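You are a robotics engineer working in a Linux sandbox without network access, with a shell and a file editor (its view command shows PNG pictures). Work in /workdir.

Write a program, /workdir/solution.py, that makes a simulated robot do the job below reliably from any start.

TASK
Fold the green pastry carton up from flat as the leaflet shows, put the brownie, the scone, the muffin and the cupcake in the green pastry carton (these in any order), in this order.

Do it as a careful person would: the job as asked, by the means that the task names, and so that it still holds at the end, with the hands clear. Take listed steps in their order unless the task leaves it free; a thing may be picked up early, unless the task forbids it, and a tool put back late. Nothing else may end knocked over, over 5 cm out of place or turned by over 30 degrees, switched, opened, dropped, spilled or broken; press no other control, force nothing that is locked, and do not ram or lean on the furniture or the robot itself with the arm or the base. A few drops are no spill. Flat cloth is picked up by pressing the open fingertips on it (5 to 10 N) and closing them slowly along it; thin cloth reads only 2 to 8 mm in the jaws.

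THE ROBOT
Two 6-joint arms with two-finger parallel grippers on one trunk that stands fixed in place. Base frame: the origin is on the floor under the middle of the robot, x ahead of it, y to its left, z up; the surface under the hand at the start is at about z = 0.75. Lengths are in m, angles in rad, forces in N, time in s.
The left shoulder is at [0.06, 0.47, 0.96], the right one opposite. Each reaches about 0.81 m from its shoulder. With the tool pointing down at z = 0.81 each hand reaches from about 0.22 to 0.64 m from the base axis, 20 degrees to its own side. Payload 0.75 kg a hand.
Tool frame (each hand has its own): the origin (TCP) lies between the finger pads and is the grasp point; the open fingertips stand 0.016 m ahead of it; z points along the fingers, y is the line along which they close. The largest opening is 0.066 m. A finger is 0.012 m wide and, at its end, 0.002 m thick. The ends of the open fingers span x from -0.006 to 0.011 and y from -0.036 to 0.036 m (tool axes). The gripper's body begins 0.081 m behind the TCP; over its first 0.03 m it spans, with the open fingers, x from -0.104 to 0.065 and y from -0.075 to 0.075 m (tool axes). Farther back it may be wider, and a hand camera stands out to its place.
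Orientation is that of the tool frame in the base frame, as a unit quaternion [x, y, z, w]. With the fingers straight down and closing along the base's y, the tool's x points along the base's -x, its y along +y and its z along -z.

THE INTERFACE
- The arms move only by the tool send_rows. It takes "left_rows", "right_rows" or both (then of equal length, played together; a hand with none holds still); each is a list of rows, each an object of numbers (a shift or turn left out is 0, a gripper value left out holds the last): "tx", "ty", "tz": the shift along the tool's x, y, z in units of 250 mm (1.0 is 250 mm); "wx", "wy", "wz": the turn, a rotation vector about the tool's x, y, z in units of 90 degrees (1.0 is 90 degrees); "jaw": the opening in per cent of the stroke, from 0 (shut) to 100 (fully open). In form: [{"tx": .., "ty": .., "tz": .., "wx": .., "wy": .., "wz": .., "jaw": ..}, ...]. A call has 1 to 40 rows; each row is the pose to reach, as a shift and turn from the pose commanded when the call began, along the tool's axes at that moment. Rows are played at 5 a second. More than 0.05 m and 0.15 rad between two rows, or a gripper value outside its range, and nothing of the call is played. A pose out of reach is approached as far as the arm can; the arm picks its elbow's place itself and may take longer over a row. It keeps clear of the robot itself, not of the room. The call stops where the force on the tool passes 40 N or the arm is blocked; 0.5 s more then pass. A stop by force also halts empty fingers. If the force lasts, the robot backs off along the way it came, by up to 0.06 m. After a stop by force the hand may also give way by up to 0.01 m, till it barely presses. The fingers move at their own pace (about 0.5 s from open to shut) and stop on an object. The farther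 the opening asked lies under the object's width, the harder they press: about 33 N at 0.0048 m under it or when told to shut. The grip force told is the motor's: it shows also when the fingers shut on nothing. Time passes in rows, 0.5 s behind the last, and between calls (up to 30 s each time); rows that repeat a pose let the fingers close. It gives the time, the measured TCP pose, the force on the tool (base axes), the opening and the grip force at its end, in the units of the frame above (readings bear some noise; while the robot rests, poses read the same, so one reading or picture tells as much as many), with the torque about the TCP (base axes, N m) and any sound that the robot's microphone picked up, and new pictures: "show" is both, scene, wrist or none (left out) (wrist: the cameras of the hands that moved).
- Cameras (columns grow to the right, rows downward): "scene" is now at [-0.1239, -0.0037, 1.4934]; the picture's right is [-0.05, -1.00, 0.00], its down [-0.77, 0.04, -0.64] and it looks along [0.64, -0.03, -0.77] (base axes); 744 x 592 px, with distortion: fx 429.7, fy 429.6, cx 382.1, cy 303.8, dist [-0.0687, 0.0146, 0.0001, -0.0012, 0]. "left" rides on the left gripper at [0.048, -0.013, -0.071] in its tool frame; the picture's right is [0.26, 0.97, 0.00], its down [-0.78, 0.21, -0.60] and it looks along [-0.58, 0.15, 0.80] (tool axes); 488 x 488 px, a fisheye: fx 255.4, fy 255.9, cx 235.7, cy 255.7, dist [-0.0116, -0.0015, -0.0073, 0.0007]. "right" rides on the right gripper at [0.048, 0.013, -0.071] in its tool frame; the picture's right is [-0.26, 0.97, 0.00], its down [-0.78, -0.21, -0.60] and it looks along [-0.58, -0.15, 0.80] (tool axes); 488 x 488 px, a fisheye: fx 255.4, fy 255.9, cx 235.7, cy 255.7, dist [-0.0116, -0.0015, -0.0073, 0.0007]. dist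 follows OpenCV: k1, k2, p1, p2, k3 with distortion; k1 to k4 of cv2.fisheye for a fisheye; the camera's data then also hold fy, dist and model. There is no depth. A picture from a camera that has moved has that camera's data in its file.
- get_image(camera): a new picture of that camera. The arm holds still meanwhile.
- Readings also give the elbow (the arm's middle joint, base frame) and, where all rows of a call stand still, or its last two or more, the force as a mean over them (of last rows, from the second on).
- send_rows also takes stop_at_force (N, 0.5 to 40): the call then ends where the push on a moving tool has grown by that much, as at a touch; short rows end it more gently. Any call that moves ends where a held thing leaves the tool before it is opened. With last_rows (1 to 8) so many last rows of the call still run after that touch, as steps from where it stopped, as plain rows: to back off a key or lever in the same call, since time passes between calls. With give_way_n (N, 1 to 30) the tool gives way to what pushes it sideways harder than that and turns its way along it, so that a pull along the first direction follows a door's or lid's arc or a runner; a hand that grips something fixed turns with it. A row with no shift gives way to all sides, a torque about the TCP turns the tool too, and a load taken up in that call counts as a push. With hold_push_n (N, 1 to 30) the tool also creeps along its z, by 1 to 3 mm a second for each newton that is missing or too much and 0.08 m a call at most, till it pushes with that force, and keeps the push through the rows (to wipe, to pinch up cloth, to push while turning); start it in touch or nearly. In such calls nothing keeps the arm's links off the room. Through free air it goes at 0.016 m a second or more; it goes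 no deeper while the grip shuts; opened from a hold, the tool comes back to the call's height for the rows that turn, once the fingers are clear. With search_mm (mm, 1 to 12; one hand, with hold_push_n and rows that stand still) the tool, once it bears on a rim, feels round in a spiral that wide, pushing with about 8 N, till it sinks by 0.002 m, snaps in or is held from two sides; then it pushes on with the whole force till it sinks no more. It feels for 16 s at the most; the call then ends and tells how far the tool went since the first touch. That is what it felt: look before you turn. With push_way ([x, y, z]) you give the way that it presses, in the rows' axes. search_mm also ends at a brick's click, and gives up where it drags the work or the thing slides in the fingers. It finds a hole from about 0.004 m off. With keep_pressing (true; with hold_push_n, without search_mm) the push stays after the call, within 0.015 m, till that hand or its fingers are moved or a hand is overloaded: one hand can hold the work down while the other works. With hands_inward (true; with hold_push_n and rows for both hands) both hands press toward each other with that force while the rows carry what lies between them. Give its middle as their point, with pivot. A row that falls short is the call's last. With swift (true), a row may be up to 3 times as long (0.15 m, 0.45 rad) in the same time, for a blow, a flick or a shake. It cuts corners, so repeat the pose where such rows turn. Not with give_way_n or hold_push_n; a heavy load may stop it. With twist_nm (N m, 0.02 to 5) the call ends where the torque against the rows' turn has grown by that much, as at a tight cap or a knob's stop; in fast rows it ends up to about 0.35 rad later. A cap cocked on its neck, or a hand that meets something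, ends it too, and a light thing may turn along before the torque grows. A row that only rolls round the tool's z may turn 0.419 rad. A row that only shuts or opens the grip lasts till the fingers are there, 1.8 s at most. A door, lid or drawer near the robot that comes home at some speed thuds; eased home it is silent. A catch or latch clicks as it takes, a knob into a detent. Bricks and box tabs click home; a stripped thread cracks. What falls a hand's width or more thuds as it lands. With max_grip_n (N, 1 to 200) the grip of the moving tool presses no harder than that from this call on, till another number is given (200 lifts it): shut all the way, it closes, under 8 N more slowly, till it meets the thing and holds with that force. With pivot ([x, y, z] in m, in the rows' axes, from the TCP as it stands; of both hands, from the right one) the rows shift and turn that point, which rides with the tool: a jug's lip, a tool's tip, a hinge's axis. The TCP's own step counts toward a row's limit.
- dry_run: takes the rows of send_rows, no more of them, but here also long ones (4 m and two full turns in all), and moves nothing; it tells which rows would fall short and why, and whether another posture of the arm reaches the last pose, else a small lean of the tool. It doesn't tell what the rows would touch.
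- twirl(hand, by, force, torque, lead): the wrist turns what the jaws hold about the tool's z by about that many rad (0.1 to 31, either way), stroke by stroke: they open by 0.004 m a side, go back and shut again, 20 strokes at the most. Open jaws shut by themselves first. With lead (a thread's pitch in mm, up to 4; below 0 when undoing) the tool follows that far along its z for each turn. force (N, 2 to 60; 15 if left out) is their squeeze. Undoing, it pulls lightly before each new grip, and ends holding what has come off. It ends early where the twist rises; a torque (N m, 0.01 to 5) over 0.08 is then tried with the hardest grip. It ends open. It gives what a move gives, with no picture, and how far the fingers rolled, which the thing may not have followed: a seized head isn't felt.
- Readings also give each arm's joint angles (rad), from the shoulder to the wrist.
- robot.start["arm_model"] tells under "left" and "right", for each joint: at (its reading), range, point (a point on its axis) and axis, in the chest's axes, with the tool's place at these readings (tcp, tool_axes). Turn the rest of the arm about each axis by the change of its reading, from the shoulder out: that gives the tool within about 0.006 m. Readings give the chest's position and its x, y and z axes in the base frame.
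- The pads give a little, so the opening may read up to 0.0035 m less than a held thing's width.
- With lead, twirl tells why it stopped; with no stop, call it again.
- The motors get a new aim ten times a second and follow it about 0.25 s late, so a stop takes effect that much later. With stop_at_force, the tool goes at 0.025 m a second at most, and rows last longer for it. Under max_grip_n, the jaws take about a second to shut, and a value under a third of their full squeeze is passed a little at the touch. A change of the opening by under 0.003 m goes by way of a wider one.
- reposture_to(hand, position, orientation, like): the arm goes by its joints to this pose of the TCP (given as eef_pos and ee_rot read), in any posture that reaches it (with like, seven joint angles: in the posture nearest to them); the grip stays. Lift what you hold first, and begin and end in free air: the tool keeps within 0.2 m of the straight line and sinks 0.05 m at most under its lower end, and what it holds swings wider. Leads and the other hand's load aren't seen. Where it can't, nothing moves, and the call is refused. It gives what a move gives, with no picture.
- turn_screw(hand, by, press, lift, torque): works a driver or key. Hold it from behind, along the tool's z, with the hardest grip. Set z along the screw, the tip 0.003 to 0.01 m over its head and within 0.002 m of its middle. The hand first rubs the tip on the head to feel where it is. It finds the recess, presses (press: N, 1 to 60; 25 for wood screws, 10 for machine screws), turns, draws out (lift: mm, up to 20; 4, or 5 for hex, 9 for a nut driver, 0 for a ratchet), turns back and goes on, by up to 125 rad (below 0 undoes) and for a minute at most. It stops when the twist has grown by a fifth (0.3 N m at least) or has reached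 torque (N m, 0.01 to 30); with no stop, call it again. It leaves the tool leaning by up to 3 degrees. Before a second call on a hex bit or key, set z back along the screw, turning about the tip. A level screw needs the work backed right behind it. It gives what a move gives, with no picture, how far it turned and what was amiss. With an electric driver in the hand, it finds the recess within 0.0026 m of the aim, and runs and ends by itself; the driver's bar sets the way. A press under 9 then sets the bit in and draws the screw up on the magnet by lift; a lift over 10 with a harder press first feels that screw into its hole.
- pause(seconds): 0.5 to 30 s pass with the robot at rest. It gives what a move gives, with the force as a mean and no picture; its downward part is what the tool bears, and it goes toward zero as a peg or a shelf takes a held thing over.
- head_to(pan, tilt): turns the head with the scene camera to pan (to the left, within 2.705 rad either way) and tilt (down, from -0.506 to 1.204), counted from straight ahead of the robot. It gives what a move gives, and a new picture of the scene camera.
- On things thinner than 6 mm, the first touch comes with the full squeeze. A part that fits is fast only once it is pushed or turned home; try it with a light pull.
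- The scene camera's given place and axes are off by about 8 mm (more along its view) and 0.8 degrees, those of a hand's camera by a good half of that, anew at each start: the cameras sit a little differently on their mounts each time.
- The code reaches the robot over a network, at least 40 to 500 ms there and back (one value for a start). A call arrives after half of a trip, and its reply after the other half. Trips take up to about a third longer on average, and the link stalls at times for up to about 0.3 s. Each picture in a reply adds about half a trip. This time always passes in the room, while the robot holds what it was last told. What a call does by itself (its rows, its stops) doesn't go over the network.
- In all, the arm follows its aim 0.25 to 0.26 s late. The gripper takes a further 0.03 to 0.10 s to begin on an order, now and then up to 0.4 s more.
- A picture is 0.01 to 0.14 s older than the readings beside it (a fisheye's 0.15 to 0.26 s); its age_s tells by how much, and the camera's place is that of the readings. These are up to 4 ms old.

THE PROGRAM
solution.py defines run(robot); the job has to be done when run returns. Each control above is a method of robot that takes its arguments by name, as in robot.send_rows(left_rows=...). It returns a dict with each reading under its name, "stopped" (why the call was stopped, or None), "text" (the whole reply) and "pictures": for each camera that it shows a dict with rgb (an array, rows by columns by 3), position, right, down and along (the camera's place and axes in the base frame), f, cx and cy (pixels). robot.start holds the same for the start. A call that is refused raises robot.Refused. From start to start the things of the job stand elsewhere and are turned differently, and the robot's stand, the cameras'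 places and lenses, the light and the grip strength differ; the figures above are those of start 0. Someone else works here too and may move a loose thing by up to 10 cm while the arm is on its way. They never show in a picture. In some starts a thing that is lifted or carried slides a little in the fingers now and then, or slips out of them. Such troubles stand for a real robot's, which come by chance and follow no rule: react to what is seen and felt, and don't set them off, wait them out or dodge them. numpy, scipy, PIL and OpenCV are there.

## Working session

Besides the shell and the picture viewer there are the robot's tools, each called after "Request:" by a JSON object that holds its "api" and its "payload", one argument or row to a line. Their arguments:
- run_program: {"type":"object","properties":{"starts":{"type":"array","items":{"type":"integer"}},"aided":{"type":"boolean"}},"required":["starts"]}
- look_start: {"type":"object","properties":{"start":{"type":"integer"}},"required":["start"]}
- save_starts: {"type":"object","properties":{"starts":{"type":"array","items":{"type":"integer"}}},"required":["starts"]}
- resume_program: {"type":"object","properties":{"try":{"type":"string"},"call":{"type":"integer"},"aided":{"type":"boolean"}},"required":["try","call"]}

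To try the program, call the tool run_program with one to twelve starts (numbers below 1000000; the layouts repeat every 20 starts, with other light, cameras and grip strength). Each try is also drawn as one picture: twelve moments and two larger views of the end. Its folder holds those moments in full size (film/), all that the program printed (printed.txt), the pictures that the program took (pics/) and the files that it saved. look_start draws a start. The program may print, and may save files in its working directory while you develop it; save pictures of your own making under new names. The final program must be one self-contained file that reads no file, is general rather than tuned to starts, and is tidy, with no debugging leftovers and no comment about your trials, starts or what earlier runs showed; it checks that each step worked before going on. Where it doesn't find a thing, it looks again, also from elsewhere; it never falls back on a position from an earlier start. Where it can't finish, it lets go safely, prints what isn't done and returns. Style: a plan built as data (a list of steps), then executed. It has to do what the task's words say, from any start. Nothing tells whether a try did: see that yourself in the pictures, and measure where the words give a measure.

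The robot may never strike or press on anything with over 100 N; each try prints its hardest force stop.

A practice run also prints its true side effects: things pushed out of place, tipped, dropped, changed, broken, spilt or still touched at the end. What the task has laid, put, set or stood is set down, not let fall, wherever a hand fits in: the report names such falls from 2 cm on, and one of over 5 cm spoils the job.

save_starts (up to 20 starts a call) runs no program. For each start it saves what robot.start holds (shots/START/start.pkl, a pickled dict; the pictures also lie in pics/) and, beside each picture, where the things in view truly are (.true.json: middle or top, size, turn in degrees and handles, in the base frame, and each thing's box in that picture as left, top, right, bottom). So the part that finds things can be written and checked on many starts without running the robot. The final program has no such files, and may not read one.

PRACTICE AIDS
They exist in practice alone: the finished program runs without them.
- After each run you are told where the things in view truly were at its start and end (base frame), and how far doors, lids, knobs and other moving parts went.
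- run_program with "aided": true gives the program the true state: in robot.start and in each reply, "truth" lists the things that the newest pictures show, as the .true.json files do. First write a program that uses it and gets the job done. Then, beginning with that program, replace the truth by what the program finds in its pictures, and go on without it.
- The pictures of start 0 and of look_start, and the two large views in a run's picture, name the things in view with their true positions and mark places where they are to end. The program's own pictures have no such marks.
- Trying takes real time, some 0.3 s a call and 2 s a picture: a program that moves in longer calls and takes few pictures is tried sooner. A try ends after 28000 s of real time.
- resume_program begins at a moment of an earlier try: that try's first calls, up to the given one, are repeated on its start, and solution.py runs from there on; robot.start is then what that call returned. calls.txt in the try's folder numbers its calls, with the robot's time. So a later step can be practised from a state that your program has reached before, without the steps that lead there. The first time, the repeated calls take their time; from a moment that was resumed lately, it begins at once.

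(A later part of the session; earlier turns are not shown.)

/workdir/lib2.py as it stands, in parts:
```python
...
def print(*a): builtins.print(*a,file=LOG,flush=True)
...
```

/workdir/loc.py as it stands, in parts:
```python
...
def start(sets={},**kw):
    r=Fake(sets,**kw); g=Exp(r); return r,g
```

```bash
cd /workdir; cat vis0.py t5.py; cat sim.py | head -130; ls runs; ls shots/0 shots/0/pics; cat shots/0/pics/000_scene.json; cat shots/0/pics/000_scene.true.json | head -c 5000
```

```text
QUARTER=np.array([(103.2,0),(103.2,98.5),(102,98.6),(99,132),(85.5,155.5),(68,155.5),(63.2,151.5),(63.2,143),(59,143),(56,188.3),(0,188.3)])*1e-3
SLOT=np.array([(19.5,94.1),(19.5,98.2),(45.2,98.2),(45.2,94.1),(19.5,94.1)])*1e-3
def blank_edges(step=0.004):
    P,Tn=[],[]
    for su in (1,-1):
        for sv in (1,-1):
            for poly in (QUARTER,SLOT):
                q=poly*[su,sv]
                for a,b in zip(q[:-1],q[1:]):
                    L=np.linalg.norm(b-a)
                    if L<0.0035: continue
                    t=(b-a)/L; n=np.array([t[1],-t[0]])*su*sv
                    k=max(1,int((L-0.002)/(step if poly is QUARTER else step/2)))
                    for s in (np.arange(k)+0.5)/k:
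                        x=a+t*(0.001+(L-0.002)*s)
                        if poly is QUARTER and abs(x[1])>0.188 and 0.019<abs(x[0])<0.045: continue
                        P.append([x[0],x[1],0]); Tn.append([n[0],n[1],0])
    return np.array(P),np.array(Tn)
def greenness(rgb):
    f=cv2.GaussianBlur(rgb.astype(np.float32),(0,0),0.7)
    return f[...,1]-0.5*(f[...,0]+f[...,2]),f.mean(2)
def sample(img,uv):
    return cv2.remap(img,uv[...,0].astype(np.float32),uv[...,1].astype(np.float32),cv2.INTER_LINEAR,borderMode=cv2.BORDER_CONSTANT,borderValue=0)
def with_pose(c,p,R):
    d=dict(c); d['position']=p; d['right'],d['down'],d['along']=R[:,0],R[:,1],R[:,2]; return d
def find_edges(c,G,P,N,reach):
    uv=project(c,P); tv=project(c,P+0.001*np.cross([0,0,1.],N))-uv; nv=project(c,P+0.001*N)-uv
    n=np.stack([tv[:,1],-tv[:,0]],1); n/=np.linalg.norm(n,axis=1)[:,None]+1e-9; n*=np.sign((n*nv).sum(1))[:,None]
    s=np.arange(-reach-2,reach+2.01,0.5)
    prof=sample(G,uv[:,None]+n[:,None]*s[None,:,None])
    d=prof[:,:-4]-prof[:,4:]; sc=s[2:-2]
    j=np.clip(np.argmax(d*(1-0.3*np.abs(sc)/(reach+1)),1),1,len(sc)-2); i=np.arange(len(P))
    a,b,e=d[i,j-1],d[i,j],d[i,j+1]; off=sc[j]+0.5*np.clip(0.5*(a-e)/np.minimum(a-2*b+e,-1e-6),-1,1)
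    H,W=G.shape
    ok=(b>6)&(np.abs(off)<reach)&(uv[:,0]>4)&(uv[:,0]<W-5)&(uv[:,1]>4)&(uv[:,1]<H-5)
    if c['model']=='fisheye': ok&=np.hypot(uv[:,0]-c['cx'],uv[:,1]-c['cy'])<0.98*c['f']*1.08
    return uv+n*off[:,None],n,ok
def fit_camera(c,P,N,reaches=(24,16,10,6,4,3,2),prior=(0.02,0.06)):
    G,_=greenness(c['rgb']); p0=np.array(c['position'],float); Rc=cam_R(c).T; x=np.zeros(6)
    cam=lambda x: with_pose(c,p0+x[:3],rotv(x[3:])@Rc)
    Wp=np.diag([1/prior[0]]*3+[1/prior[1]]*3)
    for reach in reaches:
        q,n,ok=find_edges(cam(x),G,P,N,reach); q,n,Q=q[ok],n[ok],P[ok]
        res=lambda x: ((project(cam(x),Q)-q)*n).sum(1)
        for it in range(4):
            r=res(x); J=np.stack([(res(x+e*1e-5)-r)/1e-5 for e in np.eye(6)],1)
            sg=max(0.4,reach/5); w=1/(1+(r/sg)**2)/sg**2/4
            H=J.T@(J*w[:,None])+Wp@Wp; x=x-np.linalg.solve(H,J.T@(w*r)+Wp@Wp@x)
    r=res(x)
    return cam(x),dict(n=int((np.abs(r)<1).sum()),rms=float(np.sqrt(np.mean(r[np.abs(r)<1]**2))),cov=np.linalg.inv(H),q=q,r=r,Q=Q)
def to_frame(c,o,psi):
    R=Rz(-psi); return with_pose(c,R@(np.array(c['position'])-o),R@cam_R(c).T)
for f in ('geo','kin','vis0'): exec(open(f+'.py').read())
import pickle,json
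from scipy.optimize import least_squares
np.set_printoptions(suppress=True,linewidth=200)
P,N=blank_edges()
for i in range(20):
    s=pickle.load(open(f'shots/{i}/start.pkl','rb'))
    T={x['name'].replace('green pastry ',''):x for x in json.load(open(f'shots/{i}/pics/000_scene.true.json'))['things']}
    o=np.array(T['carton']['centre']); o[2]=0.7515; psi=(T['carton']['yaw']+90)*D
    line=f'{i:2d} '
    for h in ('left','right'):
        c=to_frame(s['pictures'][h],o,psi); f,info=fit_camera(c,P,N,reaches=(40,30,24,16,10,6,4,3,2))
        Rt=Rz(-psi)@Rot.from_quat(s[h+'_ee_rot']).as_matrix()
        dp=f['position']-c['position']; dw=Rot.from_matrix(cam_R(f).T@cam_R(c)).as_rotvec()
        line+=f"{h} {info['n']} {np.round(Rt.T@dp*1e3,1)} {np.round(Rt.T@dw/D,1)}   " if info['n']>120 else ''
    print(line)
out=pickle.load(open('fit12.pkl','rb'))
for hand in ('left','right'):
  data=[x for x in out if x[0]==hand]
  o=np.array([0.384,0.145,0.7515]); psi=5.4*D
  for use in ([],[0,1,2,3,4,5]):
    def res(x):
        r=[]
        for h,qr,p,R,info,rep in data:
            q=joints(h,qr); dq=np.zeros(6); dq[use]=x[6:6+len(use)]
            pt,Rt=fk(h,q+dq); pm,Rm=fk(h,q); c=rep['pictures'][h]
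            cp=np.array([0.0484,-0.013*SIDE[h],-0.071])+x[:3]; cR=rotv(x[3:6])@Rm.T@cam_R(c).T
            cam=to_frame(with_pose(c,pt+Rt@cp,Rt@cR),o+[x[-3],x[-2],0],psi+x[-1])
            e=np.r_[cam['position']-p,Rot.from_matrix(cam_R(cam).T@R.T).as_rotvec()]
            r.append(e*np.r_[[1e3]*3,[1/D/0.3]*3])
        return np.r_[np.concatenate(r),x[-3:]*[2000,2000,100],x[6:-3]*10]
    s=least_squares(res,np.zeros(9+len(use)))
    print(hand,'cam',np.round(s.x[:3]*1e3,1),np.round(s.x[3:6]/D,2),'dq',np.round(s.x[6:-3]/D,2),np.round(s.x[-3:]*[1e3,1e3,1/D],1),'rms',np.round(np.sqrt((s.fun[:66].reshape(-1,6)**2).mean(0)),2))
"""my own rough stand-in for the robot's left arm and the carton (design aid only)"""
import mujoco, numpy as np, math, cv2, copy
from scipy.spatial.transform import Rotation as Rot
from scipy.spatial import ConvexHull
exec(open('/workdir/kin.py').read())
KPS=[55,240,227,10.4,40,11.]; FR=[0.3,2.2,1.7,0.03,0.08,0.04]
def f(*a): return ' '.join('%.6g'%x for x in np.ravel(a))
MESH={}
def prism(name,pts,t=0.75):
    MESH[name]=np.array([(x,y,z) for x,y in pts for z in (-t,t)])*1e-3
    return f'<geom type="mesh" mesh="{name}" class="card"/>'
def rect(name,x0,x1,y0,y1,t=0.75):
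    return f'<geom type="box" size="{f(np.array([abs(x1-x0)/2,abs(y1-y0)/2,t])*1e-3)}" pos="{f(np.array([(x0+x1)/2,(y0+y1)/2,0])*1e-3)}" class="card"/>'
def build(P):
    def hinge(n,ax,k): return f'<joint name="{n}" axis="{f(ax)}" stiffness="{k*1e-3/D}" damping="{k*1e-3/D*0.02}" armature="2e-6" frictionloss="{k*1e-3*P["hf"]}" range="-60 {P["lim"]}"/>'
    c=rect('f',-60.2,60.2,-94.1,94.1)
    for sv in (1,-1):
        for a,b in ((-60.2,-45.2),(-19.5,19.5),(45.2,60.2)): c+=rect('f',a,b,sv*94.1,sv*98.2)
        c+=rect('f',-60.2,60.2,sv*98.2,sv*100)
    for su,nm in ((1,'back'),(-1,'front')):
        c+=f'<body name="{nm} wall" pos="{su*0.061} 0 0">'+hinge(nm+' wall',(0,-su,0),P['kw'])+rect('w',su*0.8,su*42.2,-97.7,97.7)
        for sv,e in ((1,'left'),(-1,'right')):
            pts=[(su*h,sv*l) for l,h in [(0.8,2.2),(53,2.2),(57,7),(57,24.5),(33.5,38),(0.8,41)]]
            c+=f'<body name="{e} {nm} ear" pos="0 {sv*0.0985} 0">'+hinge(f'{e} {nm} ear',(sv,0,0),P['ke'])+prism(e+nm,pts)+'</body>'
        c+='</body>'
    for sv,e in ((1,'left'),(-1,'right')):
        c+=f'<body name="{e} outer wall" pos="0 {sv*0.1008} 0">'+hinge(e+' outer wall',(sv,0,0),P['ko'])+rect('o',-61.7,61.7,sv*0.5,sv*42.2)
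        c+=f'<body name="{e} wall top" pos="0 {sv*0.0422} 0">'+hinge(e+' wall top',(sv,0,0),P['kt'])+rect('t',-59,59,0,sv*4.6)
        c+=f'<body name="{e} inner wall" pos="0 {sv*0.0046} 0">'+hinge(e+' inner wall',(sv,0,0),P['ki'])+rect('i',-56,56,0,sv*40.7)+rect('a',22,42,sv*40.7,sv*42.9)+rect('b',-22,-42,sv*40.7,sv*42.9)+'</body></body></body>'
    fing=''
    for s in (1,-1):
        v=[]
        for h in (0,72):
            for x in (-1,1):
                v+=[(-4+x*(5+0.31*h),s*h*0.105,16-h),(-4+x*(5+0.2*h),s*(2+h*0.42),16-h)]
        MESH[f'fin{s}']=np.array(v)*1e-3
        fing+=f'<body name="fin{s}" gravcomp="1"><inertial pos="0 0 -0.03" mass="0.06" diaginertia="3e-5 3e-5 1e-5"/><joint name="fin{s}" type="slide" axis="0 {s} 0" range="0 0.033" damping="60" armature="0.3"/><geom type="mesh" mesh="fin{s}" class="hand" priority="1" friction="{P["mu"]} 0.003 0.0001" solref="{P["soft"]} 1"/></body>'
    q0=Rot.from_matrix(R0).as_quat()
    J=lambda i,ax: f'<joint name="q{i}" axis="{ax}" damping="{KPS[i]*0.12}" frictionloss="{FR[i]}" armature="{KPS[i]*0.001}" solimpfriction="0.999 0.9999 0.001" solreffriction="0.004 1"/>'
    I=lambda m,p: f'<inertial pos="{p}" mass="{m}" diaginertia="{m*0.003} {m*0.003} {m*0.003}"/>'
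    xml=f'''<mujoco><option timestep="0.001" integrator="implicitfast" cone="elliptic" impratio="10" noslip_iterations="3"/><compiler angle="degree"/>
<default><geom solref="0.002 1" solimp="0.99 0.999 0.001"/><default class="card"><geom density="270" friction="{P['mc']} 0.001 0.0001" contype="1" conaffinity="1"/></default><default class="hand"><geom contype="0" conaffinity="1" mass="0.001"/></default></default>
<asset>{''.join(f'<mesh name="{n}" vertex="{f(v)}"/>' for n,v in MESH.items())}</asset>
<worldbody><geom name="table" type="plane" size="2 2 1" pos="0 0 0.75" friction="{P['mt']} 0.001 0.0001"/>
<body name="carton" pos="0.36 0.14 0.75075"><freejoint/>{c}</body>
<body pos="0.06 0.47 0.96" gravcomp="1">{J(0,"0 0 1")}{I(0.5,"0 0 0")}<body gravcomp="1">{J(1,"0 1 0")}{I(0.8,"0 0 0.2")}<body pos="0.06 0 0.3" euler="0 -90 0" gravcomp="1">{J(2,"0 1 0")}{I(0.4,"0.1 0 0")}
<body pos="0.3 0 0" gravcomp="1">{J(3,"1 0 0")}{I(0.3,"-0.05 0 0")}<body gravcomp="1">{J(4,"0 1 0")}{I(0.1,"0.04 0 0")}<body gravcomp="1">{J(5,"1 0 0")}{I(0.3,"0.08 0 0")}
<body name="tool" pos="0.2 0 0" quat="{f(q0[3],*q0[:3])}" gravcomp="1"><geom type="box" size="0.025 0.075 0.012" pos="0 0 -0.093" class="hand"/><geom type="box" size="0.016 0.018 0.015" pos="0.049 -0.013 -0.07" class="hand"/><geom type="box" size="0.025 0.022 0.025" pos="-0.079 0 -0.104" class="hand"/>{fing}</body>
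</body></body></body></body></body></body></worldbody>
<contact>{''.join(f'<exclude body1="{e} outer wall" body2="{e} inner wall"/>' for e in ('left','right') if P['ghost'])}</contact>
<equality><joint joint1="fin1" joint2="fin-1" solref="0.002 1" solimp="0.999 0.9999 0.001"/></equality>
<actuator>{''.join(f'<position joint="q{i}" kp="{KPS[i]}"/>' for i in range(6))}<position joint="fin1" kp="27000" forcerange="-42 42"/></actuator></mujoco>'''
    return mujoco.MjModel.from_xml_string(xml)
PAR=dict(kw=4.5,ke=0.9,ko=2.8,kt=2.7,ki=1.0,hf=1.5,lim=178,mu=0.62,mc=0.3,mt=0.3,soft=0.004,ghost=0)
HINGES=['back wall','front wall']+[f'{e} {n}' for e in ('left','right') for n in ('back ear','front ear','outer wall','wall top','inner wall')]
class Fake:
    class Refused(Exception): pass
    def __init__(s,sets={},pose=(0.36,0.14,0),dq=None,**P):
        s.m=build({**PAR,**P}); s.d=mujoco.MjData(s.m); m,d=s.m,s.d; s.dq=np.zeros(6) if dq is None else np.array(dq)
        s.hq=np.array([m.joint(n).qposadr[0] for n in HINGES]); s.aq=np.array([m.joint(f'q{i}').qposadr[0] for i in range(6)]); s.fq=[m.joint(f'fin{k}').qposadr[0] for k in (1,-1)]
        d.qpos[:2]=pose[:2]; d.qpos[3:7]=[math.cos(pose[2]*D/2),0,0,math.sin(pose[2]*D/2)]
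        for n,a in sets.items(): d.qpos[m.joint(n).qposadr[0]]=a*D; m.qpos_spring[m.joint(n).qposadr[0]]=a*D
        s.cap=m.qpos_spring[s.hq].copy()
        s.cmd=(np.array([0.36,0.14,0.88]),Rz(-90*D)@DOWN); s.qc=ik('left',*s.cmd); d.qpos[s.aq]=s.qc+s.dq; d.ctrl[:6]=s.qc+s.dq; d.qpos[s.fq]=0.033; s.jaw=0.033; d.ctrl[6]=0.033; s.gmax=21.; s.frames=[]; s.film=0
        s.advance(s.qc,0.3); s.start=s.read()
    def advance(s,q,T):
        m,d=s.m,s.d; n=max(1,int(round(T/0.01))); q0=s.qc
        for k in range(1,n+1):
            d.ctrl[:6]=q0+(q-q0)*k/n+s.dq; d.ctrl[6]+=np.clip(s.jaw-d.ctrl[6],-0.00066,0.00066); m.actuator_forcerange[6]=[-2*s.gmax,42]
            mujoco.mj_step(m,d,10); th=d.qpos[s.hq]; r=m.qpos_spring[s.hq]
            s.cap=np.maximum(s.cap,0.6*(th-12*D)); m.qpos_spring[s.hq]=np.clip(th,s.cap*0.79,s.cap)
        s.qc=q
    def force(s):
        F=np.zeros(3); c6=np.zeros(6); t=s.m.body('tool').id
        for i,c in enumerate(s.d.contact):
            b=s.m.geom_bodyid[c.geom]
            if (b>=t).any():
                mujoco.mj_contactForce(s.m,s.d,i,c6); F+=c.frame.reshape(3,3).T@c6[:3]*(1 if b[1]>=t else -1)
        return F
    def contacts(s):
        out={}; c6=np.zeros(6); nm=lambda b: s.m.body(b).name.replace('left ','l').replace('right ','r').replace(' wall','').replace(' ','')
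        for i,c in enumerate(s.d.contact):
            mujoco.mj_contactForce(s.m,s.d,i,c6); k='|'.join(sorted(nm(b) for b in s.m.geom_bodyid[c.geom])); out[k]=out.get(k,0)+c6[0]
        return ' '.join(f'{k}={v:.1f}' for k,v in out.items() if v>0.3 and 'world' not in k.replace('fin1|world','').replace('fin-1|world',''))
    def read(s,stopped=None):
        d,m=s.d,s.m; q=d.qpos[s.aq]-s.dq; p,R=fk('left',q); b=d.body('carton'); M=b.xmat.reshape(3,3)
        T=[dict(name='green pastry carton',centre=list(b.xpos),yaw=math.atan2(M[1,0],M[0,0])/D-90,tilt=round(math.acos(min(1,M[2,2]))/D))]
        T+=[dict(name='green pastry carton '+n,now=d.qpos[a]/D,pivot=list(d.body(n).xpos)) for n,a in zip(HINGES,s.hq)]
        return {'time_s':d.time,'left_eef_pos':list(p),'left_ee_rot':list(Rot.from_matrix(R).as_quat()),'left_contact_force':list(s.force()),'left_moment':[0,0,0],'left_width':round(float(d.qpos[s.fq].sum()),4),'left_gripper_force':max(0,-d.actuator_force[6]/2),
          'left_joint angles':[-q[0],q[1],0,q[2],-q[3],q[4],-q[5]],'right_eef_pos':[0.33,-0.35,1.05],'right_ee_rot':[0,1,0,0],'right_joint angles':[0,0,0,1.5,0,1.5,0],'truth':T,'stopped':stopped,'text':'time_s','pictures':{}}
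    def send_rows(s,left_rows=None,right_rows=None,show=None,max_grip_n=None,**kw):
        if max_grip_n: s.gmax=min(21.,max_grip_n)
        p0,Q0=s.cmd; stop=None
        for r in left_rows or []:
            p=p0+Q0@np.array([r['tx'],r['ty'],r['tz']])*0.25; R=Q0@rotv(np.array([r['wx'],r['wy'],r['wz']])*math.pi/2); s.cmd=(p,R)
            if 'jaw' in r: s.jaw=r['jaw']/100*0.033-(0.002 if r['jaw']==0 else 0)
            s.advance(ik('left',p,R),0.2)
            if s.film: s.snap()
            if np.linalg.norm(s.force())>40: stop='force'; s.qc=s.d.qpos[s.aq]-s.dq; s.cmd=fk('left',s.qc); break
        s.advance(s.qc,0.5); return s.read(stop)
    def shapes(s):
        m,d=s.m,s.d; out=[]
        for i in range(1,m.ngeom):
            if m.geom_type[i]==7: k=m.geom_dataid[i]; v=m.mesh_vert[m.mesh_vertadr[k]:][:m.mesh_vertnum[k]]
            else: v=np.array([(x,y,z) for x in (-1,1) for y in (-1,1) for z in (-1,1)])*m.geom_size[i]
            out.append((m.body(m.geom_bodyid[i]).name,v@d.geom_xmat[i].reshape(3,3).T+d.geom_xpos[i]))
        return out
    def snap(s,tag=''): s.frames.append((tag,s.shapes()))
def sheet(frames,centre,views='side',cols=6,px=2.0,size=(130,110),out='/workdir/v/a.png'):
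    """outline drawings: side = along u, end = along v, top"""
    tiles=[]; AX={'side':((0,-1,0),(0,0,-1)),'end':((1,0,0),(0,0,-1)),'top':((0,-1,0),(-1,0,0))}
    for view in views.split(','):
        A=np.array(AX[view],float); W,H=int(size[0]*px),int(size[1]*px)
        for tag,sh in frames:
            im=np.full((H,W,3),255,np.uint8)
            for n,v in sh:
                if view=='top' and n=='tool': continue
                if view=='top' and 'fin' in n: v=v[np.argsort(v[:,2])[:4]]
                col=(0,0,220) if 'fin' in n or n=='tool' else (200,80,0) if 'ear' in n else (190,190,190) if n in('back wall','front wall') and view!='end' else (0,130,0)
                uv=(v-centre)@A.T*1e3*px+[W/2,H/2 if view=='top' else H-16]
                cv2.polylines(im,[cv2.convexHull((uv*16).astype(np.int32))],True,col,1,cv2.LINE_AA,4)
            cv2.putText(im,tag,(3,12),0,0.4,(0,0,0),1,cv2.LINE_AA); im[:,-1]=im[-1]=120; tiles.append(im)
    while len(tiles)%cols: tiles.append(tiles[0]*0+255)
    cv2.imwrite(out,np.vstack([np.hstack(tiles[i:i+cols]) for i in range(0,len(tiles),cols)]))
002_start19
003_start8
004_start12
005_start12
006_start12
007_start12
008_start12
009_start12
010_start12
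011_start12
012_start12
013_start12
014_start12
015_start12
016_start12
017_start12
018_start12
019_start12
020_start12
021_start12
022_start12
023_start12
024_start12
025_start12
026_start12
027_start12
028_start12
029_start12
030_start12
031_start12
032_start12
033_start12
034_start12
035_start12
036_start12
037_start12
038_start12
039_start12
040_start12
041_start12
042_start12
043_start12
shots/0:
pics
start.pkl

shots/0/pics:
000_left.json
000_left.png
000_left.true.json
000_right.json
000_right.png
000_right.true.json
000_scene.json
000_scene.png
000_scene.true.json
{"position": [-0.1239, -0.0037, 1.4934], "right": [-0.0455, -0.999, 0.0], "down": [-0.7705, 0.0351, -0.6364], "along": [0.6358, -0.029, -0.7713], "f": 429.7, "cx": 382.1, "cy": 303.8, "fy": 429.6, "dist": [-0.0687, 0.0146, 0.0001, -0.0012, 0], "model": "radial", "age_s": 0.042}{"time_s": 0.0, "things": [{"name": "green pastry carton", "centre": [0.287, 0.125, 0.751], "size": [0.201, 0.122, 0.002], "yaw": -83.0, "tilt": 0, "foot_top_z": [0.75, 0.752], "box": [263, 353, 371, 423]}, {"name": "brownie", "centre": [0.363, -0.296, 0.767], "size": [0.044, 0.044, 0.026], "yaw": -105.0, "tilt": 0, "foot_top_z": [0.754, 0.78], "box": [511, 328, 535, 354]}, {"name": "green pastry carton inside", "top": [0.291, 0.126, 0.752], "size": [0.162, 0.096], "yaw": -83.0}, {"name": "scone", "centre": [0.276, -0.274, 0.77], "size": [0.045, 0.045, 0.032], "yaw": -95.0, "tilt": 0, "foot_top_z": [0.754, 0.786], "box": [510, 365, 534, 390]}, {"name": "muffin", "centre": [0.299, -0.187, 0.776], "size": [0.045, 0.045, 0.045], "yaw": -90.0, "tilt": 0, "foot_top_z": [0.754, 0.799], "box": [465, 355, 488, 380]}, {"name": "cupcake", "centre": [0.386, -0.209, 0.78], "size": [0.043, 0.042, 0.051], "yaw": -100.0, "tilt": 0, "foot_top_z":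 [0.754, 0.805], "box": [469, 319, 490, 343]}, {"name": "sponge", "centre": [0.53, -0.32, 0.766], "corners": [[0.575, -0.35, 0.779], [0.575, -0.29, 0.753], [0.485, -0.29, 0.753], [0.485, -0.35, 0.753]], "top_z": 0.782, "box": [496, 261, 535, 301]}, {"name": "green pastry carton right outer wall", "centre": [0.303, 0.004, 0.751], "moves": "turns", "axis": [-0.99, -0.13, 0.0], "pivot": [0.3, 0.025, 0.751], "now": 0.0, "shut_open": [90.0, 0.0], "box": [362, 349, 394, 407]}, {"name": "green pastry carton right wall top", "centre": [0.306, -0.019, 0.751], "moves": "turns", "axis": [-0.99, -0.13, 0.0], "pivot": [0.305, -0.016, 0.751], "now": 0.0, "shut_open": [90.0, 0.0], "box": [383, 350, 396, 402]}, {"name": "green pastry carton right inner wall", "centre": [0.308, -0.041, 0.751], "handles": [[0.31, -0.054, 0.751]], "moves": "turns", "axis": [-0.99, -0.13, 0.0], "pivot": [0.306, -0.021, 0.751], "now": 0.0, "shut_open": [90.0, 0.0], "box": [385, 349, 416, 402]}, {"name": "green pastry carton right front ear", "centre": [0.223, -0.008, 0.751], "handles": [[0.23, -0.03, 0.751]], "moves": "turns", "axis": [-0.99, -0.13, 0.0], "pivot": [0.218, 0.017, 0.751], "now": 0.0, "shut_open": [90.0, 0.0], "box": [370, 404, 403, 418]}, {"name": "green pastry carton right back ear", "centre": [0.383, 0.012, 0.751], "handles": [[0.382, -0.011, 0.751]], "moves": "turns", "axis": [-0.99, -0.13, 0.0], "pivot": [0.382, 0.038, 0.751], "now": 0.0, "shut_open": [90.0, 0.0], "box": [359, 336, 388, 352]}, {"name": "green pastry carton front wall", "centre": [0.206, 0.115, 0.751], "moves": "turns", "axis": [-0.13, 0.99, 0.0], "pivot": [0.227, 0.118, 0.751], "now": 0.0, "shut_open": [90.0, 0.0], "box": [272, 406, 372, 423]}, {"name": "green pastry carton back wall", "centre": [0.369, 0.136, 0.751], "moves":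 "turns", "axis": [0.13, -0.99, 0.0], "pivot": [0.348, 0.133, 0.751], "now": 0.0, "shut_open": [90.0, 0.0], "box": [264, 337, 362, 367]}, {"name": "marker pen", "centre": [0.53, -0.22, 0.759], "size": [0.135, 0.02, 0.018], "yaw": -2.0, "tilt": 0, "foot_top_z": [0.75, 0.768], "box": [463, 262, 478, 310]}, {"name": "steel platter", "centre": [0.331, -0.242, 0.755], "size": [0.19, 0.19, 0.01], "yaw": -105.0, "tilt": 0, "foot_top_z": [0.75, 0.76], "box": [447, 314, 548, 409]}]}
```

```bash
cd /workdir; cat runs/035_start12/log.txt | cut -c1-170 | head -230
```

```text
wall back 41 156
  close  #7 [82/18/0] A -41,2 t0 r18 w55.8 g0 F6,-3,15 c0,0,1 y-0
  close  #8 [103/18/0] A -40,3 t1 r33 w46.8 g0 F5,-2,21 c0,0,2 y-0
  close  #9 [120/14/0] A -41,5 t0 r33 w35.7 g2 F7,-4,13 c0,0,3 y-0
  close  #10 [147/-20/0] A -40,2 t0 r33 w21.4 g5 F8,-3,18 c-1,-0,1 y1
  open   #11 [77/-2/0] A -42,3 t-1 r15 w62.3 g0 F-2,1,-5 c-4,-0,1 y1
  left   #12 [77/-2/0] A -42,48 t1 r15 w62.3 g0 F-2,1,-6 c-4,-0,1 y1
wall back 45 160
  close  #16 [102/-2/0] A -46,2 t1 r22 w48.0 g0 F5,-4,16 c0,0,1 y0
  close  #17 [136/-2/0] A -45,2 t0 r32 w31.9 g0 F5,-3,19 c0,0,1 y0
  close  #18 [150/-28/0] A -43,3 t2 r33 w21.1 g4 F6,-2,14 c-1,1,1 y0
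  open   #19 [83/-7/0] A -46,3 t1 r15 w66.0 g0 F-2,1,-5 c-5,1,1 y0
  left   #20 [83/-7/0] A -46,46 t2 r15 w66.0 g0 F-2,1,-5 c-5,1,1 y0
wall back 45 160
  close  #24 [99/-7/0] A -43,1 t2 r16 w46.5 g0 F6,-3,16 c1,0,1 y0
  close  #25 [127/-7/0] A -44,2 t1 r32 w35.7 g0 F3,3,21 c1,0,1 y0
  close  #26 [151/-33/0] A -42,2 t1 r33 w21.4 g4 F5,-0,16 c1,0,1 y0
  open   #27 [86/-11/0] A -46,1 t2 r15 w66.0 g0 F-3,1,-4 c-3,-0,1 y0
  left   #28 [86/-11/0] A -47,46 t3 r14 w66.0 g0 F-2,1,-6 c-3,-0,1 y0
ear end front
  pinch  #33 [0/10/86] A -3,1 t-1 r7 w59.5 g6 F-2,7,24 c-1,1,1 y0
  roll   #34 [0/28/86] A -4,2 t-1 r24 w58.6 g4 F1,10,24 c1,2,1 y1
  roll   #35 [0/46/86] A -3,2 t-0 r40 w57.3 g4 F1,14,32 c1,2,1 y1
  open   #37 [-0/20/86] A -4,2 t0 r12 w65.7 g0 F4,-6,-6 c0,1,1 y1
  left   #38 [-0/20/86] A -4,52 t1 r12 w65.7 g0 F-1,0,-5 c0,1,1 y1
ear edge front
  pinch  #42 [1/20/86] A -22,1 t-0 r3 w61.4 g6 F-4,3,20 c0,0,1 y0
  roll   #43 [25/27/86] A -22,1 t-1 r20 w57.0 g4 F-8,1,25 c0,0,7 y0
  roll   #44 [49/30/92] A -22,1 t-2 r36 w49.6 g3 F-11,0,29 c0,0,9 y0
  open   #46 [22/18/86] A -20,3 t-2 r15 w63.2 g0 F4,-2,-5 c2,-0,1 y0
  left   #47 [22/18/86] A -21,51 t-1 r15 w63.2 g0 F1,1,-4 c2,-0,1 y0
wall front 23 127
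  pinch  #51 [23/18/86] A -21,2 t0 r3 w60.8 g6 F-4,3,20 c0,0,1 y-0
  roll   #52 [39/18/86] A -21,1 t-1 r14 w58.3 g6 F-7,2,22 c0,0,1 y-0
  roll   #53 [56/18/86] A -21,1 t-1 r24 w54.6 g6 F-8,-0,23 c0,0,1 y-0
  roll   #54 [69/18/86] A -21,1 t-2 r32 w50.8 g6 F-13,4,28 c0,0,1 y-0
  open   #56 [31/18/86] A -22,2 t0 r10 w66.0 g0 F6,-6,-6 c5,-1,1 y-0
  left   #57 [31/18/86] A -21,51 t-0 r10 w66.0 g0 F-1,2,-6 c5,-1,1 y-0
wall front 26 133
  pinch  #61 [32/18/86] A -24,1 t-0 r4 w60.8 g6 F-4,5,24 c0,0,1 y-0
  roll   #62 [51/18/86] A -24,1 t-1 r14 w56.4 g5 F-3,1,22 c0,0,1 y-0
  roll   #63 [72/18/86] A -25,1 t-1 r23 w49.3 g4 F-9,2,24 c0,0,1 y-0
  roll   #64 [89/18/86] A -25,1 t-2 r31 w42.2 g4 F-10,2,26 c0,0,1 y-0
  open   #66 [47/18/86] A -24,1 t-3 r9 w66.0 g0 F4,-3,-5 c1,1,1 y-0
  left   #67 [47/18/86] A -24,51 t-2 r9 w66.0 g0 F-0,1,-5 c1,1,1 y-0
wall front 33 146
  close  #71 [73/18/86] A -33,1 t-1 r19 w55.8 g0 F-8,3,22 c-1,0,1 y-0
  close  #72 [96/18/86] A -33,1 t-1 r31 w45.9 g0 F-11,2,24 c-1,0,1 y-0
  close  #73 [113/17/86] A -33,3 t-1 r31 w34.1 g0 F-15,4,29 c-1,0,3 y-0
  close  #74 [140/-4/86] A -32,1 t-2 r32 w20.8 g2 F-10,3,23 c1,-0,1 y-1
  open   #75 [73/4/86] A -33,2 t-0 r15 w62.3 g0 F6,-5,-5 c2,-0,1 y-1
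  left   #76 [73/4/86] A -31,48 t-0 r15 w62.3 g0 F-1,0,-6 c2,-0,1 y-1
wall front 45 160
  close  #80 [100/5/86] A -44,1 t-0 r22 w49.9 g0 F-10,2,22 c-1,0,1 y-0
  close  #81 [128/0/86] A -44,1 t-1 r31 w36.3 g0 F-9,-1,26 c0,0,1 y-0
  close  #82 [152/-36/86] A -41,1 t-2 r33 w21.7 g5 F-10,1,20 c0,0,1 y-0
STOP stopped in row 2 (left hand): the force on the tool passed its limit at 40 N (the readings
  stopped #85 [83/-15/85] A -62,60 t-0 r32 w66.0 g0 F-1,1,-6 c32,-3,1 y-2
carry [-30.  -2.   0.] 2
  left   #92 [86] A -40,89 t0 r-5 w26.0 g0 F-1,1,-7 c-27,-3,1 y2
wall front 45 160
  close  #96 [105/-15/86] A -44,1 t1 r15 w45.0 g0 F-9,4,21 c-1,-0,1 y0
  close  #97 [136/-15/86] A -44,1 t0 r32 w32.5 g0 F-14,3,24 c-1,-0,1 y0
  close  #98 [156/-52/86] A -42,1 t0 r33 w20.5 g3 F-14,5,19 c-1,-0,1 y0
  open   #99 [88/-24/85] A -46,2 t1 r15 w66.0 g0 F8,-6,-5 c5,0,1 y0
  left   #100 [88/-24/85] A -46,48 t1 r15 w66.0 g0 F-0,2,-6 c5,0,1 y0
ear 1
  land   #103 [1/-0/1/-24/-10/88/85] A 49,3 t-74 r6 w65.4 g0 F2,-3,18 c0,0,1 y0
  e1     #104 [1/-0/1/-24/74/88/81] A 65,1 t-46 r10 w50.2 g0 F-4,7,17 c0,0,1 y0
  e2     #105 [1/-0/1/-24/140/88/73] A 65,1 t-47 r9 w15.8 g0 F-0,3,23 c1,0,1 y0
  back   #106 [1/-0/1/-24/72/88/73] A 61,2 t-49 r10 w55.5 g0 F8,-6,-5 c3,-4,1 y0
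  left   #107 [1/-0/1/-24/72/88/73] A 62,51 t-48 r10 w55.5 g0 F0,-0,-5 c3,-4,1 y0
ear -1
  land   #110 [1/-0/1/-24/72/88/73] A 49,3 t73 r6 w63.5 g0 F-1,-1,18 c0,0,1 y-0
  e1     #111 [0/-0/1/77/72/79/73] A 61,1 t45 r9 w51.5 g0 F-1,0,18 c-4,0,1 y-2
  e2     #112 [0/-0/1/148/72/72/73] A 61,2 t43 r10 w19.8 g8 F0,8,19 c5,6,1 y4
  back   #113 [0/-0/1/79/72/72/73] A 64,2 t46 r10 w56.1 g0 F4,-6,-5 c3,5,1 y4
  left   #114 [0/-0/1/79/72/72/73] A 64,52 t46 r10 w56.1 g0 F-2,-0,-6 c3,4,1 y4
inner 19
  pinch  #118 [0/7/6/87/72/74/73] A -20,0 t-1 r7 w59.8 g5 F-1,6,19 c1,1,1 y0
  roll   #119 [-0/15/20/104/72/79/73] A -20,1 t-1 r22 w57.3 g3 F-0,9,20 c1,1,1 y0
  roll   #120 [-0/8/47/118/72/87/73] A -21,1 t0 r34 w53.9 g3 F0,10,25 c1,-0,1 y0
  open   #122 [-0/2/21/87/72/86/73] A -21,2 t-0 r14 w65.7 g0 F7,-4,-6 c1,-2,1 y0
  left   #123 [-0/2/21/79/72/86/73] A -20,48 t1 r14 w65.7 g0 F0,-0,-6 c1,-2,1 y0
inner 22
  pinch  #127 [-0/2/21/81/72/86/73] A -23,1 t-1 r3 w60.5 g6 F-0,2,18 c0,0,1 y0
  roll   #128 [-0/6/39/96/72/86/73] A -23,1 t0 r16 w56.7 g6 F-1,5,19 c0,0,1 y0
  roll   #129 [-0/6/58/108/72/90/73] A -23,1 t1 r27 w51.8 g3 F-2,7,22 c0,0,1 y0
STOP stopped in row 3 (left hand): the held thing left the tool; the commanded pose is now the 
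  stopped #132 [-0/2/28/79/72/88/73] A -29,63 t1 r16 w66.0 g0 F-1,1,-5 c-1,-11,1 y0
carry [-14.  15.   0.] -4
  left   #139 [73] A -21,88 t10 r-18 w26.0 g0 F-2,1,-6 c-12,15,1 y-4
inner 25
  pinch  #143 [-0/2/28/81/72/88/73] A -24,1 t-0 r3 w58.0 g6 F-4,2,16 c0,0,1 y0
  roll   #144 [-0/6/54/96/72/88/73] A -24,1 t-0 r16 w50.2 g4 F-4,6,20 c0,0,1 y0
STOP stopped in row 3 (left hand): the held thing left the tool; the commanded pose is now the 
  stopped #147 [1/3/37/79/72/88/73] A -34,59 t1 r26 w66.0 g0 F-2,2,-6 c0,-16,1 y0
inner 29
  close  #151 [-0/3/49/96/72/88/73] A -27,1 t0 r12 w56.7 g2 F-3,6,18 c0,2,1 y0
  close  #152 [-0/8/65/97/72/89/73] A -23,1 t1 r17 w44.0 g0 F-4,8,20 c0,2,1 y0
  close  #153 [-0/12/82/96/72/88/73] A -23,1 t1 r16 w29.1 g0 F-3,10,19 c0,2,1 y0
  close  #154 [-0/12/131/96/74/88/73] A -23,1 t1 r17 w18.0 g4 F-4,12,22 c0,2,1 y0
  open   #155 [-0/6/70/90/72/88/73] A -29,3 t1 r15 w58.3 g0 F4,-4,-5 c1,-6,1 y0
  left   #156 [-0/6/70/79/72/88/73] A -27,49 t0 r15 w58.3 g0 F-1,1,-5 c1,-6,1 y0
carry [-3. 22.  0.] 0
  left   #163 [73] A -9,88 t24 r-18 w26.0 g0 F-0,0,-6 c-4,21,1 y-0
outer 14
  pinch  #167 [10/7/82/79/72/88/73] A -6,0 t1 r7 w52.4 g5 F-4,5,18 c0,0,1 y0
  roll   #168 [25/10/82/79/72/87/73] A -6,2 t0 r20 w51.5 g5 F-3,8,21 c1,0,1 y0
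  roll   #169 [39/12/89/81/72/85/73] A -8,2 t1 r33 w50.2 g6 F-2,11,25 c2,-1,1 y1
  roll   #170 [40/12/89/81/72/85/73] A -8,2 t1 r34 w50.2 g6 F-2,9,23 c2,-1,1 y1
  open   #172 [16/6/70/79/72/85/73] A -9,2 t-0 r15 w60.1 g0 F4,-4,-6 c2,-2,1 y1
  left   #173 [16/6/70/79/72/85/73] A -6,71 t0 r15 w60.1 g0 F-1,0,-6 c2,-2,1 y1
outer 15
  pinch  #177 [16/6/70/79/72/85/73] A -15,0 t-0 r3 w61.7 g6 F-4,3,16 c0,1,1 y0
  roll   #178 [30/7/72/79/72/85/73] A -15,1 t-0 r14 w59.8 g6 F-2,5,17 c0,1,1 y0
  roll   #179 [44/8/73/81/72/84/73] A -16,2 t-0 r24 w57.3 g6 F-2,7,20 c0,1,1 y0
  roll   #180 [56/6/72/83/77/82/73] A -15,1 t1 r32 w54.6 g6 F-2,10,24 c0,1,1 y0
  open   #182 [23/5/71/79/72/82/73] A -16,3 t0 r12 w66.0 g0 F6,-6,-5 c1,-2,1 y0
  left   #183 [23/5/71/79/72/82/73] A -15,71 t1 r12 w66.0 g0 F-1,0,-6 c1,-2,1 y0
outer 17
  pinch  #187 [23/5/71/79/72/82/73] A -17,1 t1 r3 w59.2 g6 F-1,1,19 c0,1,1 y0
  roll   #188 [38/5/71/79/72/82/73] A -16,1 t0 r14 w57.0 g7 F-3,6,21 c0,1,1 y0
  roll   #189 [62/6/70/84/79/81/73] A -16,1 t1 r24 w49.9 g0 F-1,5,18 c0,1,1 y0
  roll   #190 [82/5/70/88/87/81/73] A -17,1 t1 r32 w41.2 g0 F-1,7,22 c0,1,1 y0
  close  #191 [93/12/69/110/100/81/73] A -16,1 t2 r32 w32.2 g0 F-4,13,26 c0,1,1 y0
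STOP stopped in row 3 (left hand): the held thing left the tool; the commanded pose is now the 
  stopped #194 [48/4/63/79/73/79/73] A -27,52 t-0 r33 w65.4 g0 F1,0,-5 c8,-21,1 y2
carry [-9. 27.  0.] -3
  left   #201 [73] A -16,89 t24 r-17 w26.0 g0 F-2,-0,-6 c-9,28,1 y-3
outer 29
  close  #205 [68/4/63/84/82/79/73] A -30,1 t0 r17 w55.8 g0 F-2,4,16 c0,0,1 y0
  close  #206 [89/4/63/89/89/79/73] A -31,2 t1 r32 w48.7 g0 F2,3,22 c0,0,1 y0
  close  #207 [110/7/62/162/141/77/71] A -30,2 t1 r32 w31.9 g0 F-2,9,21 c0,0,1 y0
  open   #208 [57/6/62/87/77/79/71] A -29,3 t2 r4 w65.7 g0 F5,-5,-6 c0,0,1 y0
  left   #209 [57/6/62/87/77/79/71] A -27,76 t2 r4 w65.7 g0 F-2,-0,-6 c0,0,1 y0
  up     #214 [54/6/62/87/86/79/87] A -20,1 t-1 r6 w23.6 g0 F8,-5,8 c1,0,1 y0
  left   #216 [54/6/62/87/85/79/86] A -24,84 t1 r6 w43.4 g0 F-2,1,-6 c-2,-0,1 y0
  up     #220 [54/6/62/88/85/90/86] A -19,1 t2 r6 w23.2 g0 F-7,4,15 c-1,-0,1 y0
  left   #222 [54/6/62/87/85/88/86] A -21,84 t-1 r6 w38.4 g0 F-0,2,-6 c1,0,1 y0
hook
  down   #225 [57/10/108/87/86/88/86] A -8,43 t0 r-15 w61.7 g0 F-6,4,5 c0,0,1 y-1
  lev    #226 [68/10/108/88/107/88/88] A -16,41 t-0 r-15 w40.6 g0 F-6,4,2 c-0,1,1 y-1
      aim [-17.  43.]
  lev    #227 [79/10/106/89/88/88/87] A -24,38 t1 r-14 w40.6 g0 F-6,4,3 c-0,1,1 y-1
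      aim [-25.  41.]
  lev    #228 [84/10/107/89/89/88/87] A -30,35 t0 r-14 w36.6 g0 F-6,5,2 c-0,1,1 y-1
      aim [-32.  38.]
  lev    #229 [88/10/110/89/89/88/87] A -33,31 t-0 r-15 w33.8 g1 F-6,5,4 c0,-1,1 y-1
      aim [-34.  33.]
  lev    #230 [89/11/114/90/89/88/87] A -34,27 t-0 r-15 w33.8 g1 F-7,4,5 c1,-2,1 y-1
      aim [-34.  29.]
  lev    #231 [88/11/129/89/89/88/87] A -34,23 t-2 r-15 w26.7 g0 F-1,1,4 c1,-11,1 y-1
      aim [-32.  24.]
  sq     #232 [90/13/140/90/90/88/87] A -27,19 t1 r-12 w17.4 g0 F-6,4,2 c0,-9,1 y-1
STOP stopped in row 2 (left hand): the held thing left the tool; the commanded pose is now the 
  sq     #234 [91/36/132/90/90/88/87] A -20,17 t0 r-7 w11.2 g2 F-3,2,-3 c0,-8,2 y0
  sq     #235 [91/50/127/90/90/88/87] A -14,17 t-3 r-2 w6.5 g6 F-6,5,3 c3,-7,6 y0
  sq     #236 [91/52/127/90/90/88/87] A -12,17 t-2 r0 w5.3 g21 F-6,6,3 c2,-6,3 y0
  sq2    #237 [91/53/126/90/90/88/87] A -13,15 t-3 r1 w5.3 g22 F-7,7,5 c4,-7,1 y0
  press  #238 [91/53/126/90/90/88/87] A -13,14 t-4 r0 w5.3 g21 F3,-5,10 c4,-7,1 y0
  let    #239 [90/39/123/90/90/88/87] A -16,17 t-4 r1 w14.3 g2 F4,-4,-6 c3,-2,1 y0
  left   #240 [56/27/77/87/85/88/86] A -15,88 t-4 r0 w16.1 g0 F-2,-0,-6 c3,9,1 y0
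calls 240
```

```bash
cd /workdir; grep -h "TEXT" runs/0[2-4]*/log.txt | sed 's/[0-9.]\+/N/g' | sort | uniq -c | sort -rn | head -20; grep -h "STOP" runs/0[2-4]*/log.txt | sed 's/row [0-9]\+/row N/g' | sort | uniq -c | sort -rn | head; ls runs/043_start12 runs/043_start12/pics; head -c 1500 runs/043_start12/calls.txt; python3 -c "
import pickle
s=pickle.load(open('shots/0/start.pkl','rb')); print(s.keys()); print(s['text']); print({k:v for k,v in s['pictures']['left'].items() if k!='rgb'})"
```

```text
     24   TEXT ["left hand out of reach, approached as far as the arm can: row N (row N: the arm would meet the robot's body; short by N m and N rad)"]
      1   TEXT ['heard: click, click']
      1   TEXT ["left hand out of reach, approached as far as the arm can: row N (row N: the arm would meet the robot's body; short by N m and N rad)", 'heard: thud']
     23 STOP reach
     11 STOP stopped in row N (left hand): the force on the tool passed its limit at 40 N (the readings
      7 STOP stopped in row N (left hand): the held thing left the tool; the commanded pose is now the 
      2 STOP stopped in row N (left hand): the arm was blocked (arm near the robot's body); the command
runs/043_start12:
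calls.txt
film
film.png
log.txt
pics
printed.txt
solution.py

runs/043_start12/pics:
326_left.json
326_left.png
326_scene.json
326_scene.png
329_left.json
329_left.png
329_scene.json
329_scene.png
361_left.json
361_left.png
361_scene.json
361_scene.png
1 2.0 s send_rows
2 5.6 s send_rows
3 9.9 s send_rows
4 11.7 s send_rows
5 15.5 s send_rows
6 17.5 s send_rows
7 19.9 s send_rows
8 21.7 s send_rows
9 23.9 s send_rows
10 26.8 s send_rows
11 28.9 s send_rows
12 31.4 s send_rows
13 33.6 s send_rows
14 35.8 s send_rows
15 38.0 s send_rows
16 41.8 s send_rows
17 43.2 s send_rows
18 46.0 s send_rows
19 47.7 s send_rows
20 50.3 s send_rows
21 52.3 s send_rows
22 54.8 s send_rows
23 57.4 s send_rows
24 59.7 s send_rows
25 62.0 s send_rows
26 64.2 s send_rows
27 65.3 s send_rows
28 68.5 s send_rows
29 70.3 s send_rows
30 72.9 s send_rows
31 75.4 s send_rows
32 78.0 s send_rows
33 80.0 s send_rows
34 82.4 s send_rows
35 84.6 s send_rows
36 86.2 s send_rows
37 87.4 s send_rows
38 90.6 s send_rows
39 92.3 s send_rows
40 94.5 s send_rows
41 97.1 s send_rows
42 99.4 s send_rows
43 101.2 s send_rows
44 105.2 s send_rows
45 107.5 s send_rows
46 109.3 s send_rows
47 111.7 s send_rows
48 113.2 s send_rows
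49 116.4 s send_rows
50 118.1 s send_rows
51 120.3 s send_rows
52 122.3 s send_rows
53 124.0 s reposture_to
54 126.1 s send_rows
55 127.3 s send_rows
56 129.2 s send_rows
57 130.3 s send_rows
58 133.5 s send_rows
59 135.3 s send_rows
60 137.1 s send_rows
61 138.8 s send_rows
62 140.8 s send_rows
63 145.0 s send_rows
64 146.8 s send_rows
65 148.6 s send_rows
66 149.8 s send_rows
67 153.0 s send_rows
68 154.9 s send_rows
69 156.9 s send_rows
70 158.9 s send_rows
71 163.2 s send_rows
72 165.0 s send_rows
73 166.8 s send_rows
74 168.0 s send_rodict_keys(['stopped', 'text', 'time_s', 'left_eef_pos', 'left_ee_rot', 'left_contact_force', 'left_moment', 'left_width', 'left_gripper_force', 'left_joint angles', 'left_elbow', 'right_eef_pos', 'right_ee_rot', 'right_contact_force', 'right_moment', 'right_width', 'right_gripper_force', 'right_joint angles', 'right_elbow', 'chest position', 'chest axes', 'head pan, tilt', 'pictures', 'arm_model'])
time_s: 0.0
left_eef_pos: [0.2876, 0.0248, 1.0439]
left_ee_rot: [0.003, 1.0, 0.01, -0.005]
left_contact_force: [-0.5, 0.0, -0.6]
left_moment: [-0.01, 0.0, 0.02]
left_width: 0.066
left_gripper_force: 0.0
left_joint angles: [1.098, 0.565, 0.0, 0.798, 0.0, 1.803, 1.093]
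left_elbow: [0.1562, 0.2822, 1.1809]
right_eef_pos: [0.4469, -0.3991, 1.024]
right_ee_rot: [0.0, 1.0, -0.003, -0.011]
right_contact_force: [-0.4, 0.8, 0.0]
right_moment: [0.04, 0.01, 0.04]
right_width: 0.066
right_gripper_force: 0.1
right_joint angles: [0.182, 0.133, 0.0, 1.524, -0.002, 1.506, 0.18]
right_elbow: [0.157, -0.452, 1.249]
chest position: [-0.0002, 0.0001, 0.96]
chest axes: [[1.0, -0.0002, 0.0], [0.0002, 1.0, 0.0], [0.0, 0.0, 1.0]]
head pan, tilt: [-0.045, 0.881]
{'position': array([0.24  , 0.0103, 1.1146]), 'right': array([-0.2516,  0.9676,  0.0217]), 'down': array([0.7829, 0.1903, 0.5923]), 'along': array([ 0.569 ,  0.166 , -0.8055]), 'f': 255.4, 'cx': 235.7, 'cy': 255.7, 'fy': 255.9, 'dist': array([-0.0116, -0.0015, -0.0073,  0.0007]), 'model': 'fisheye', 'age_s': 0.238}
```

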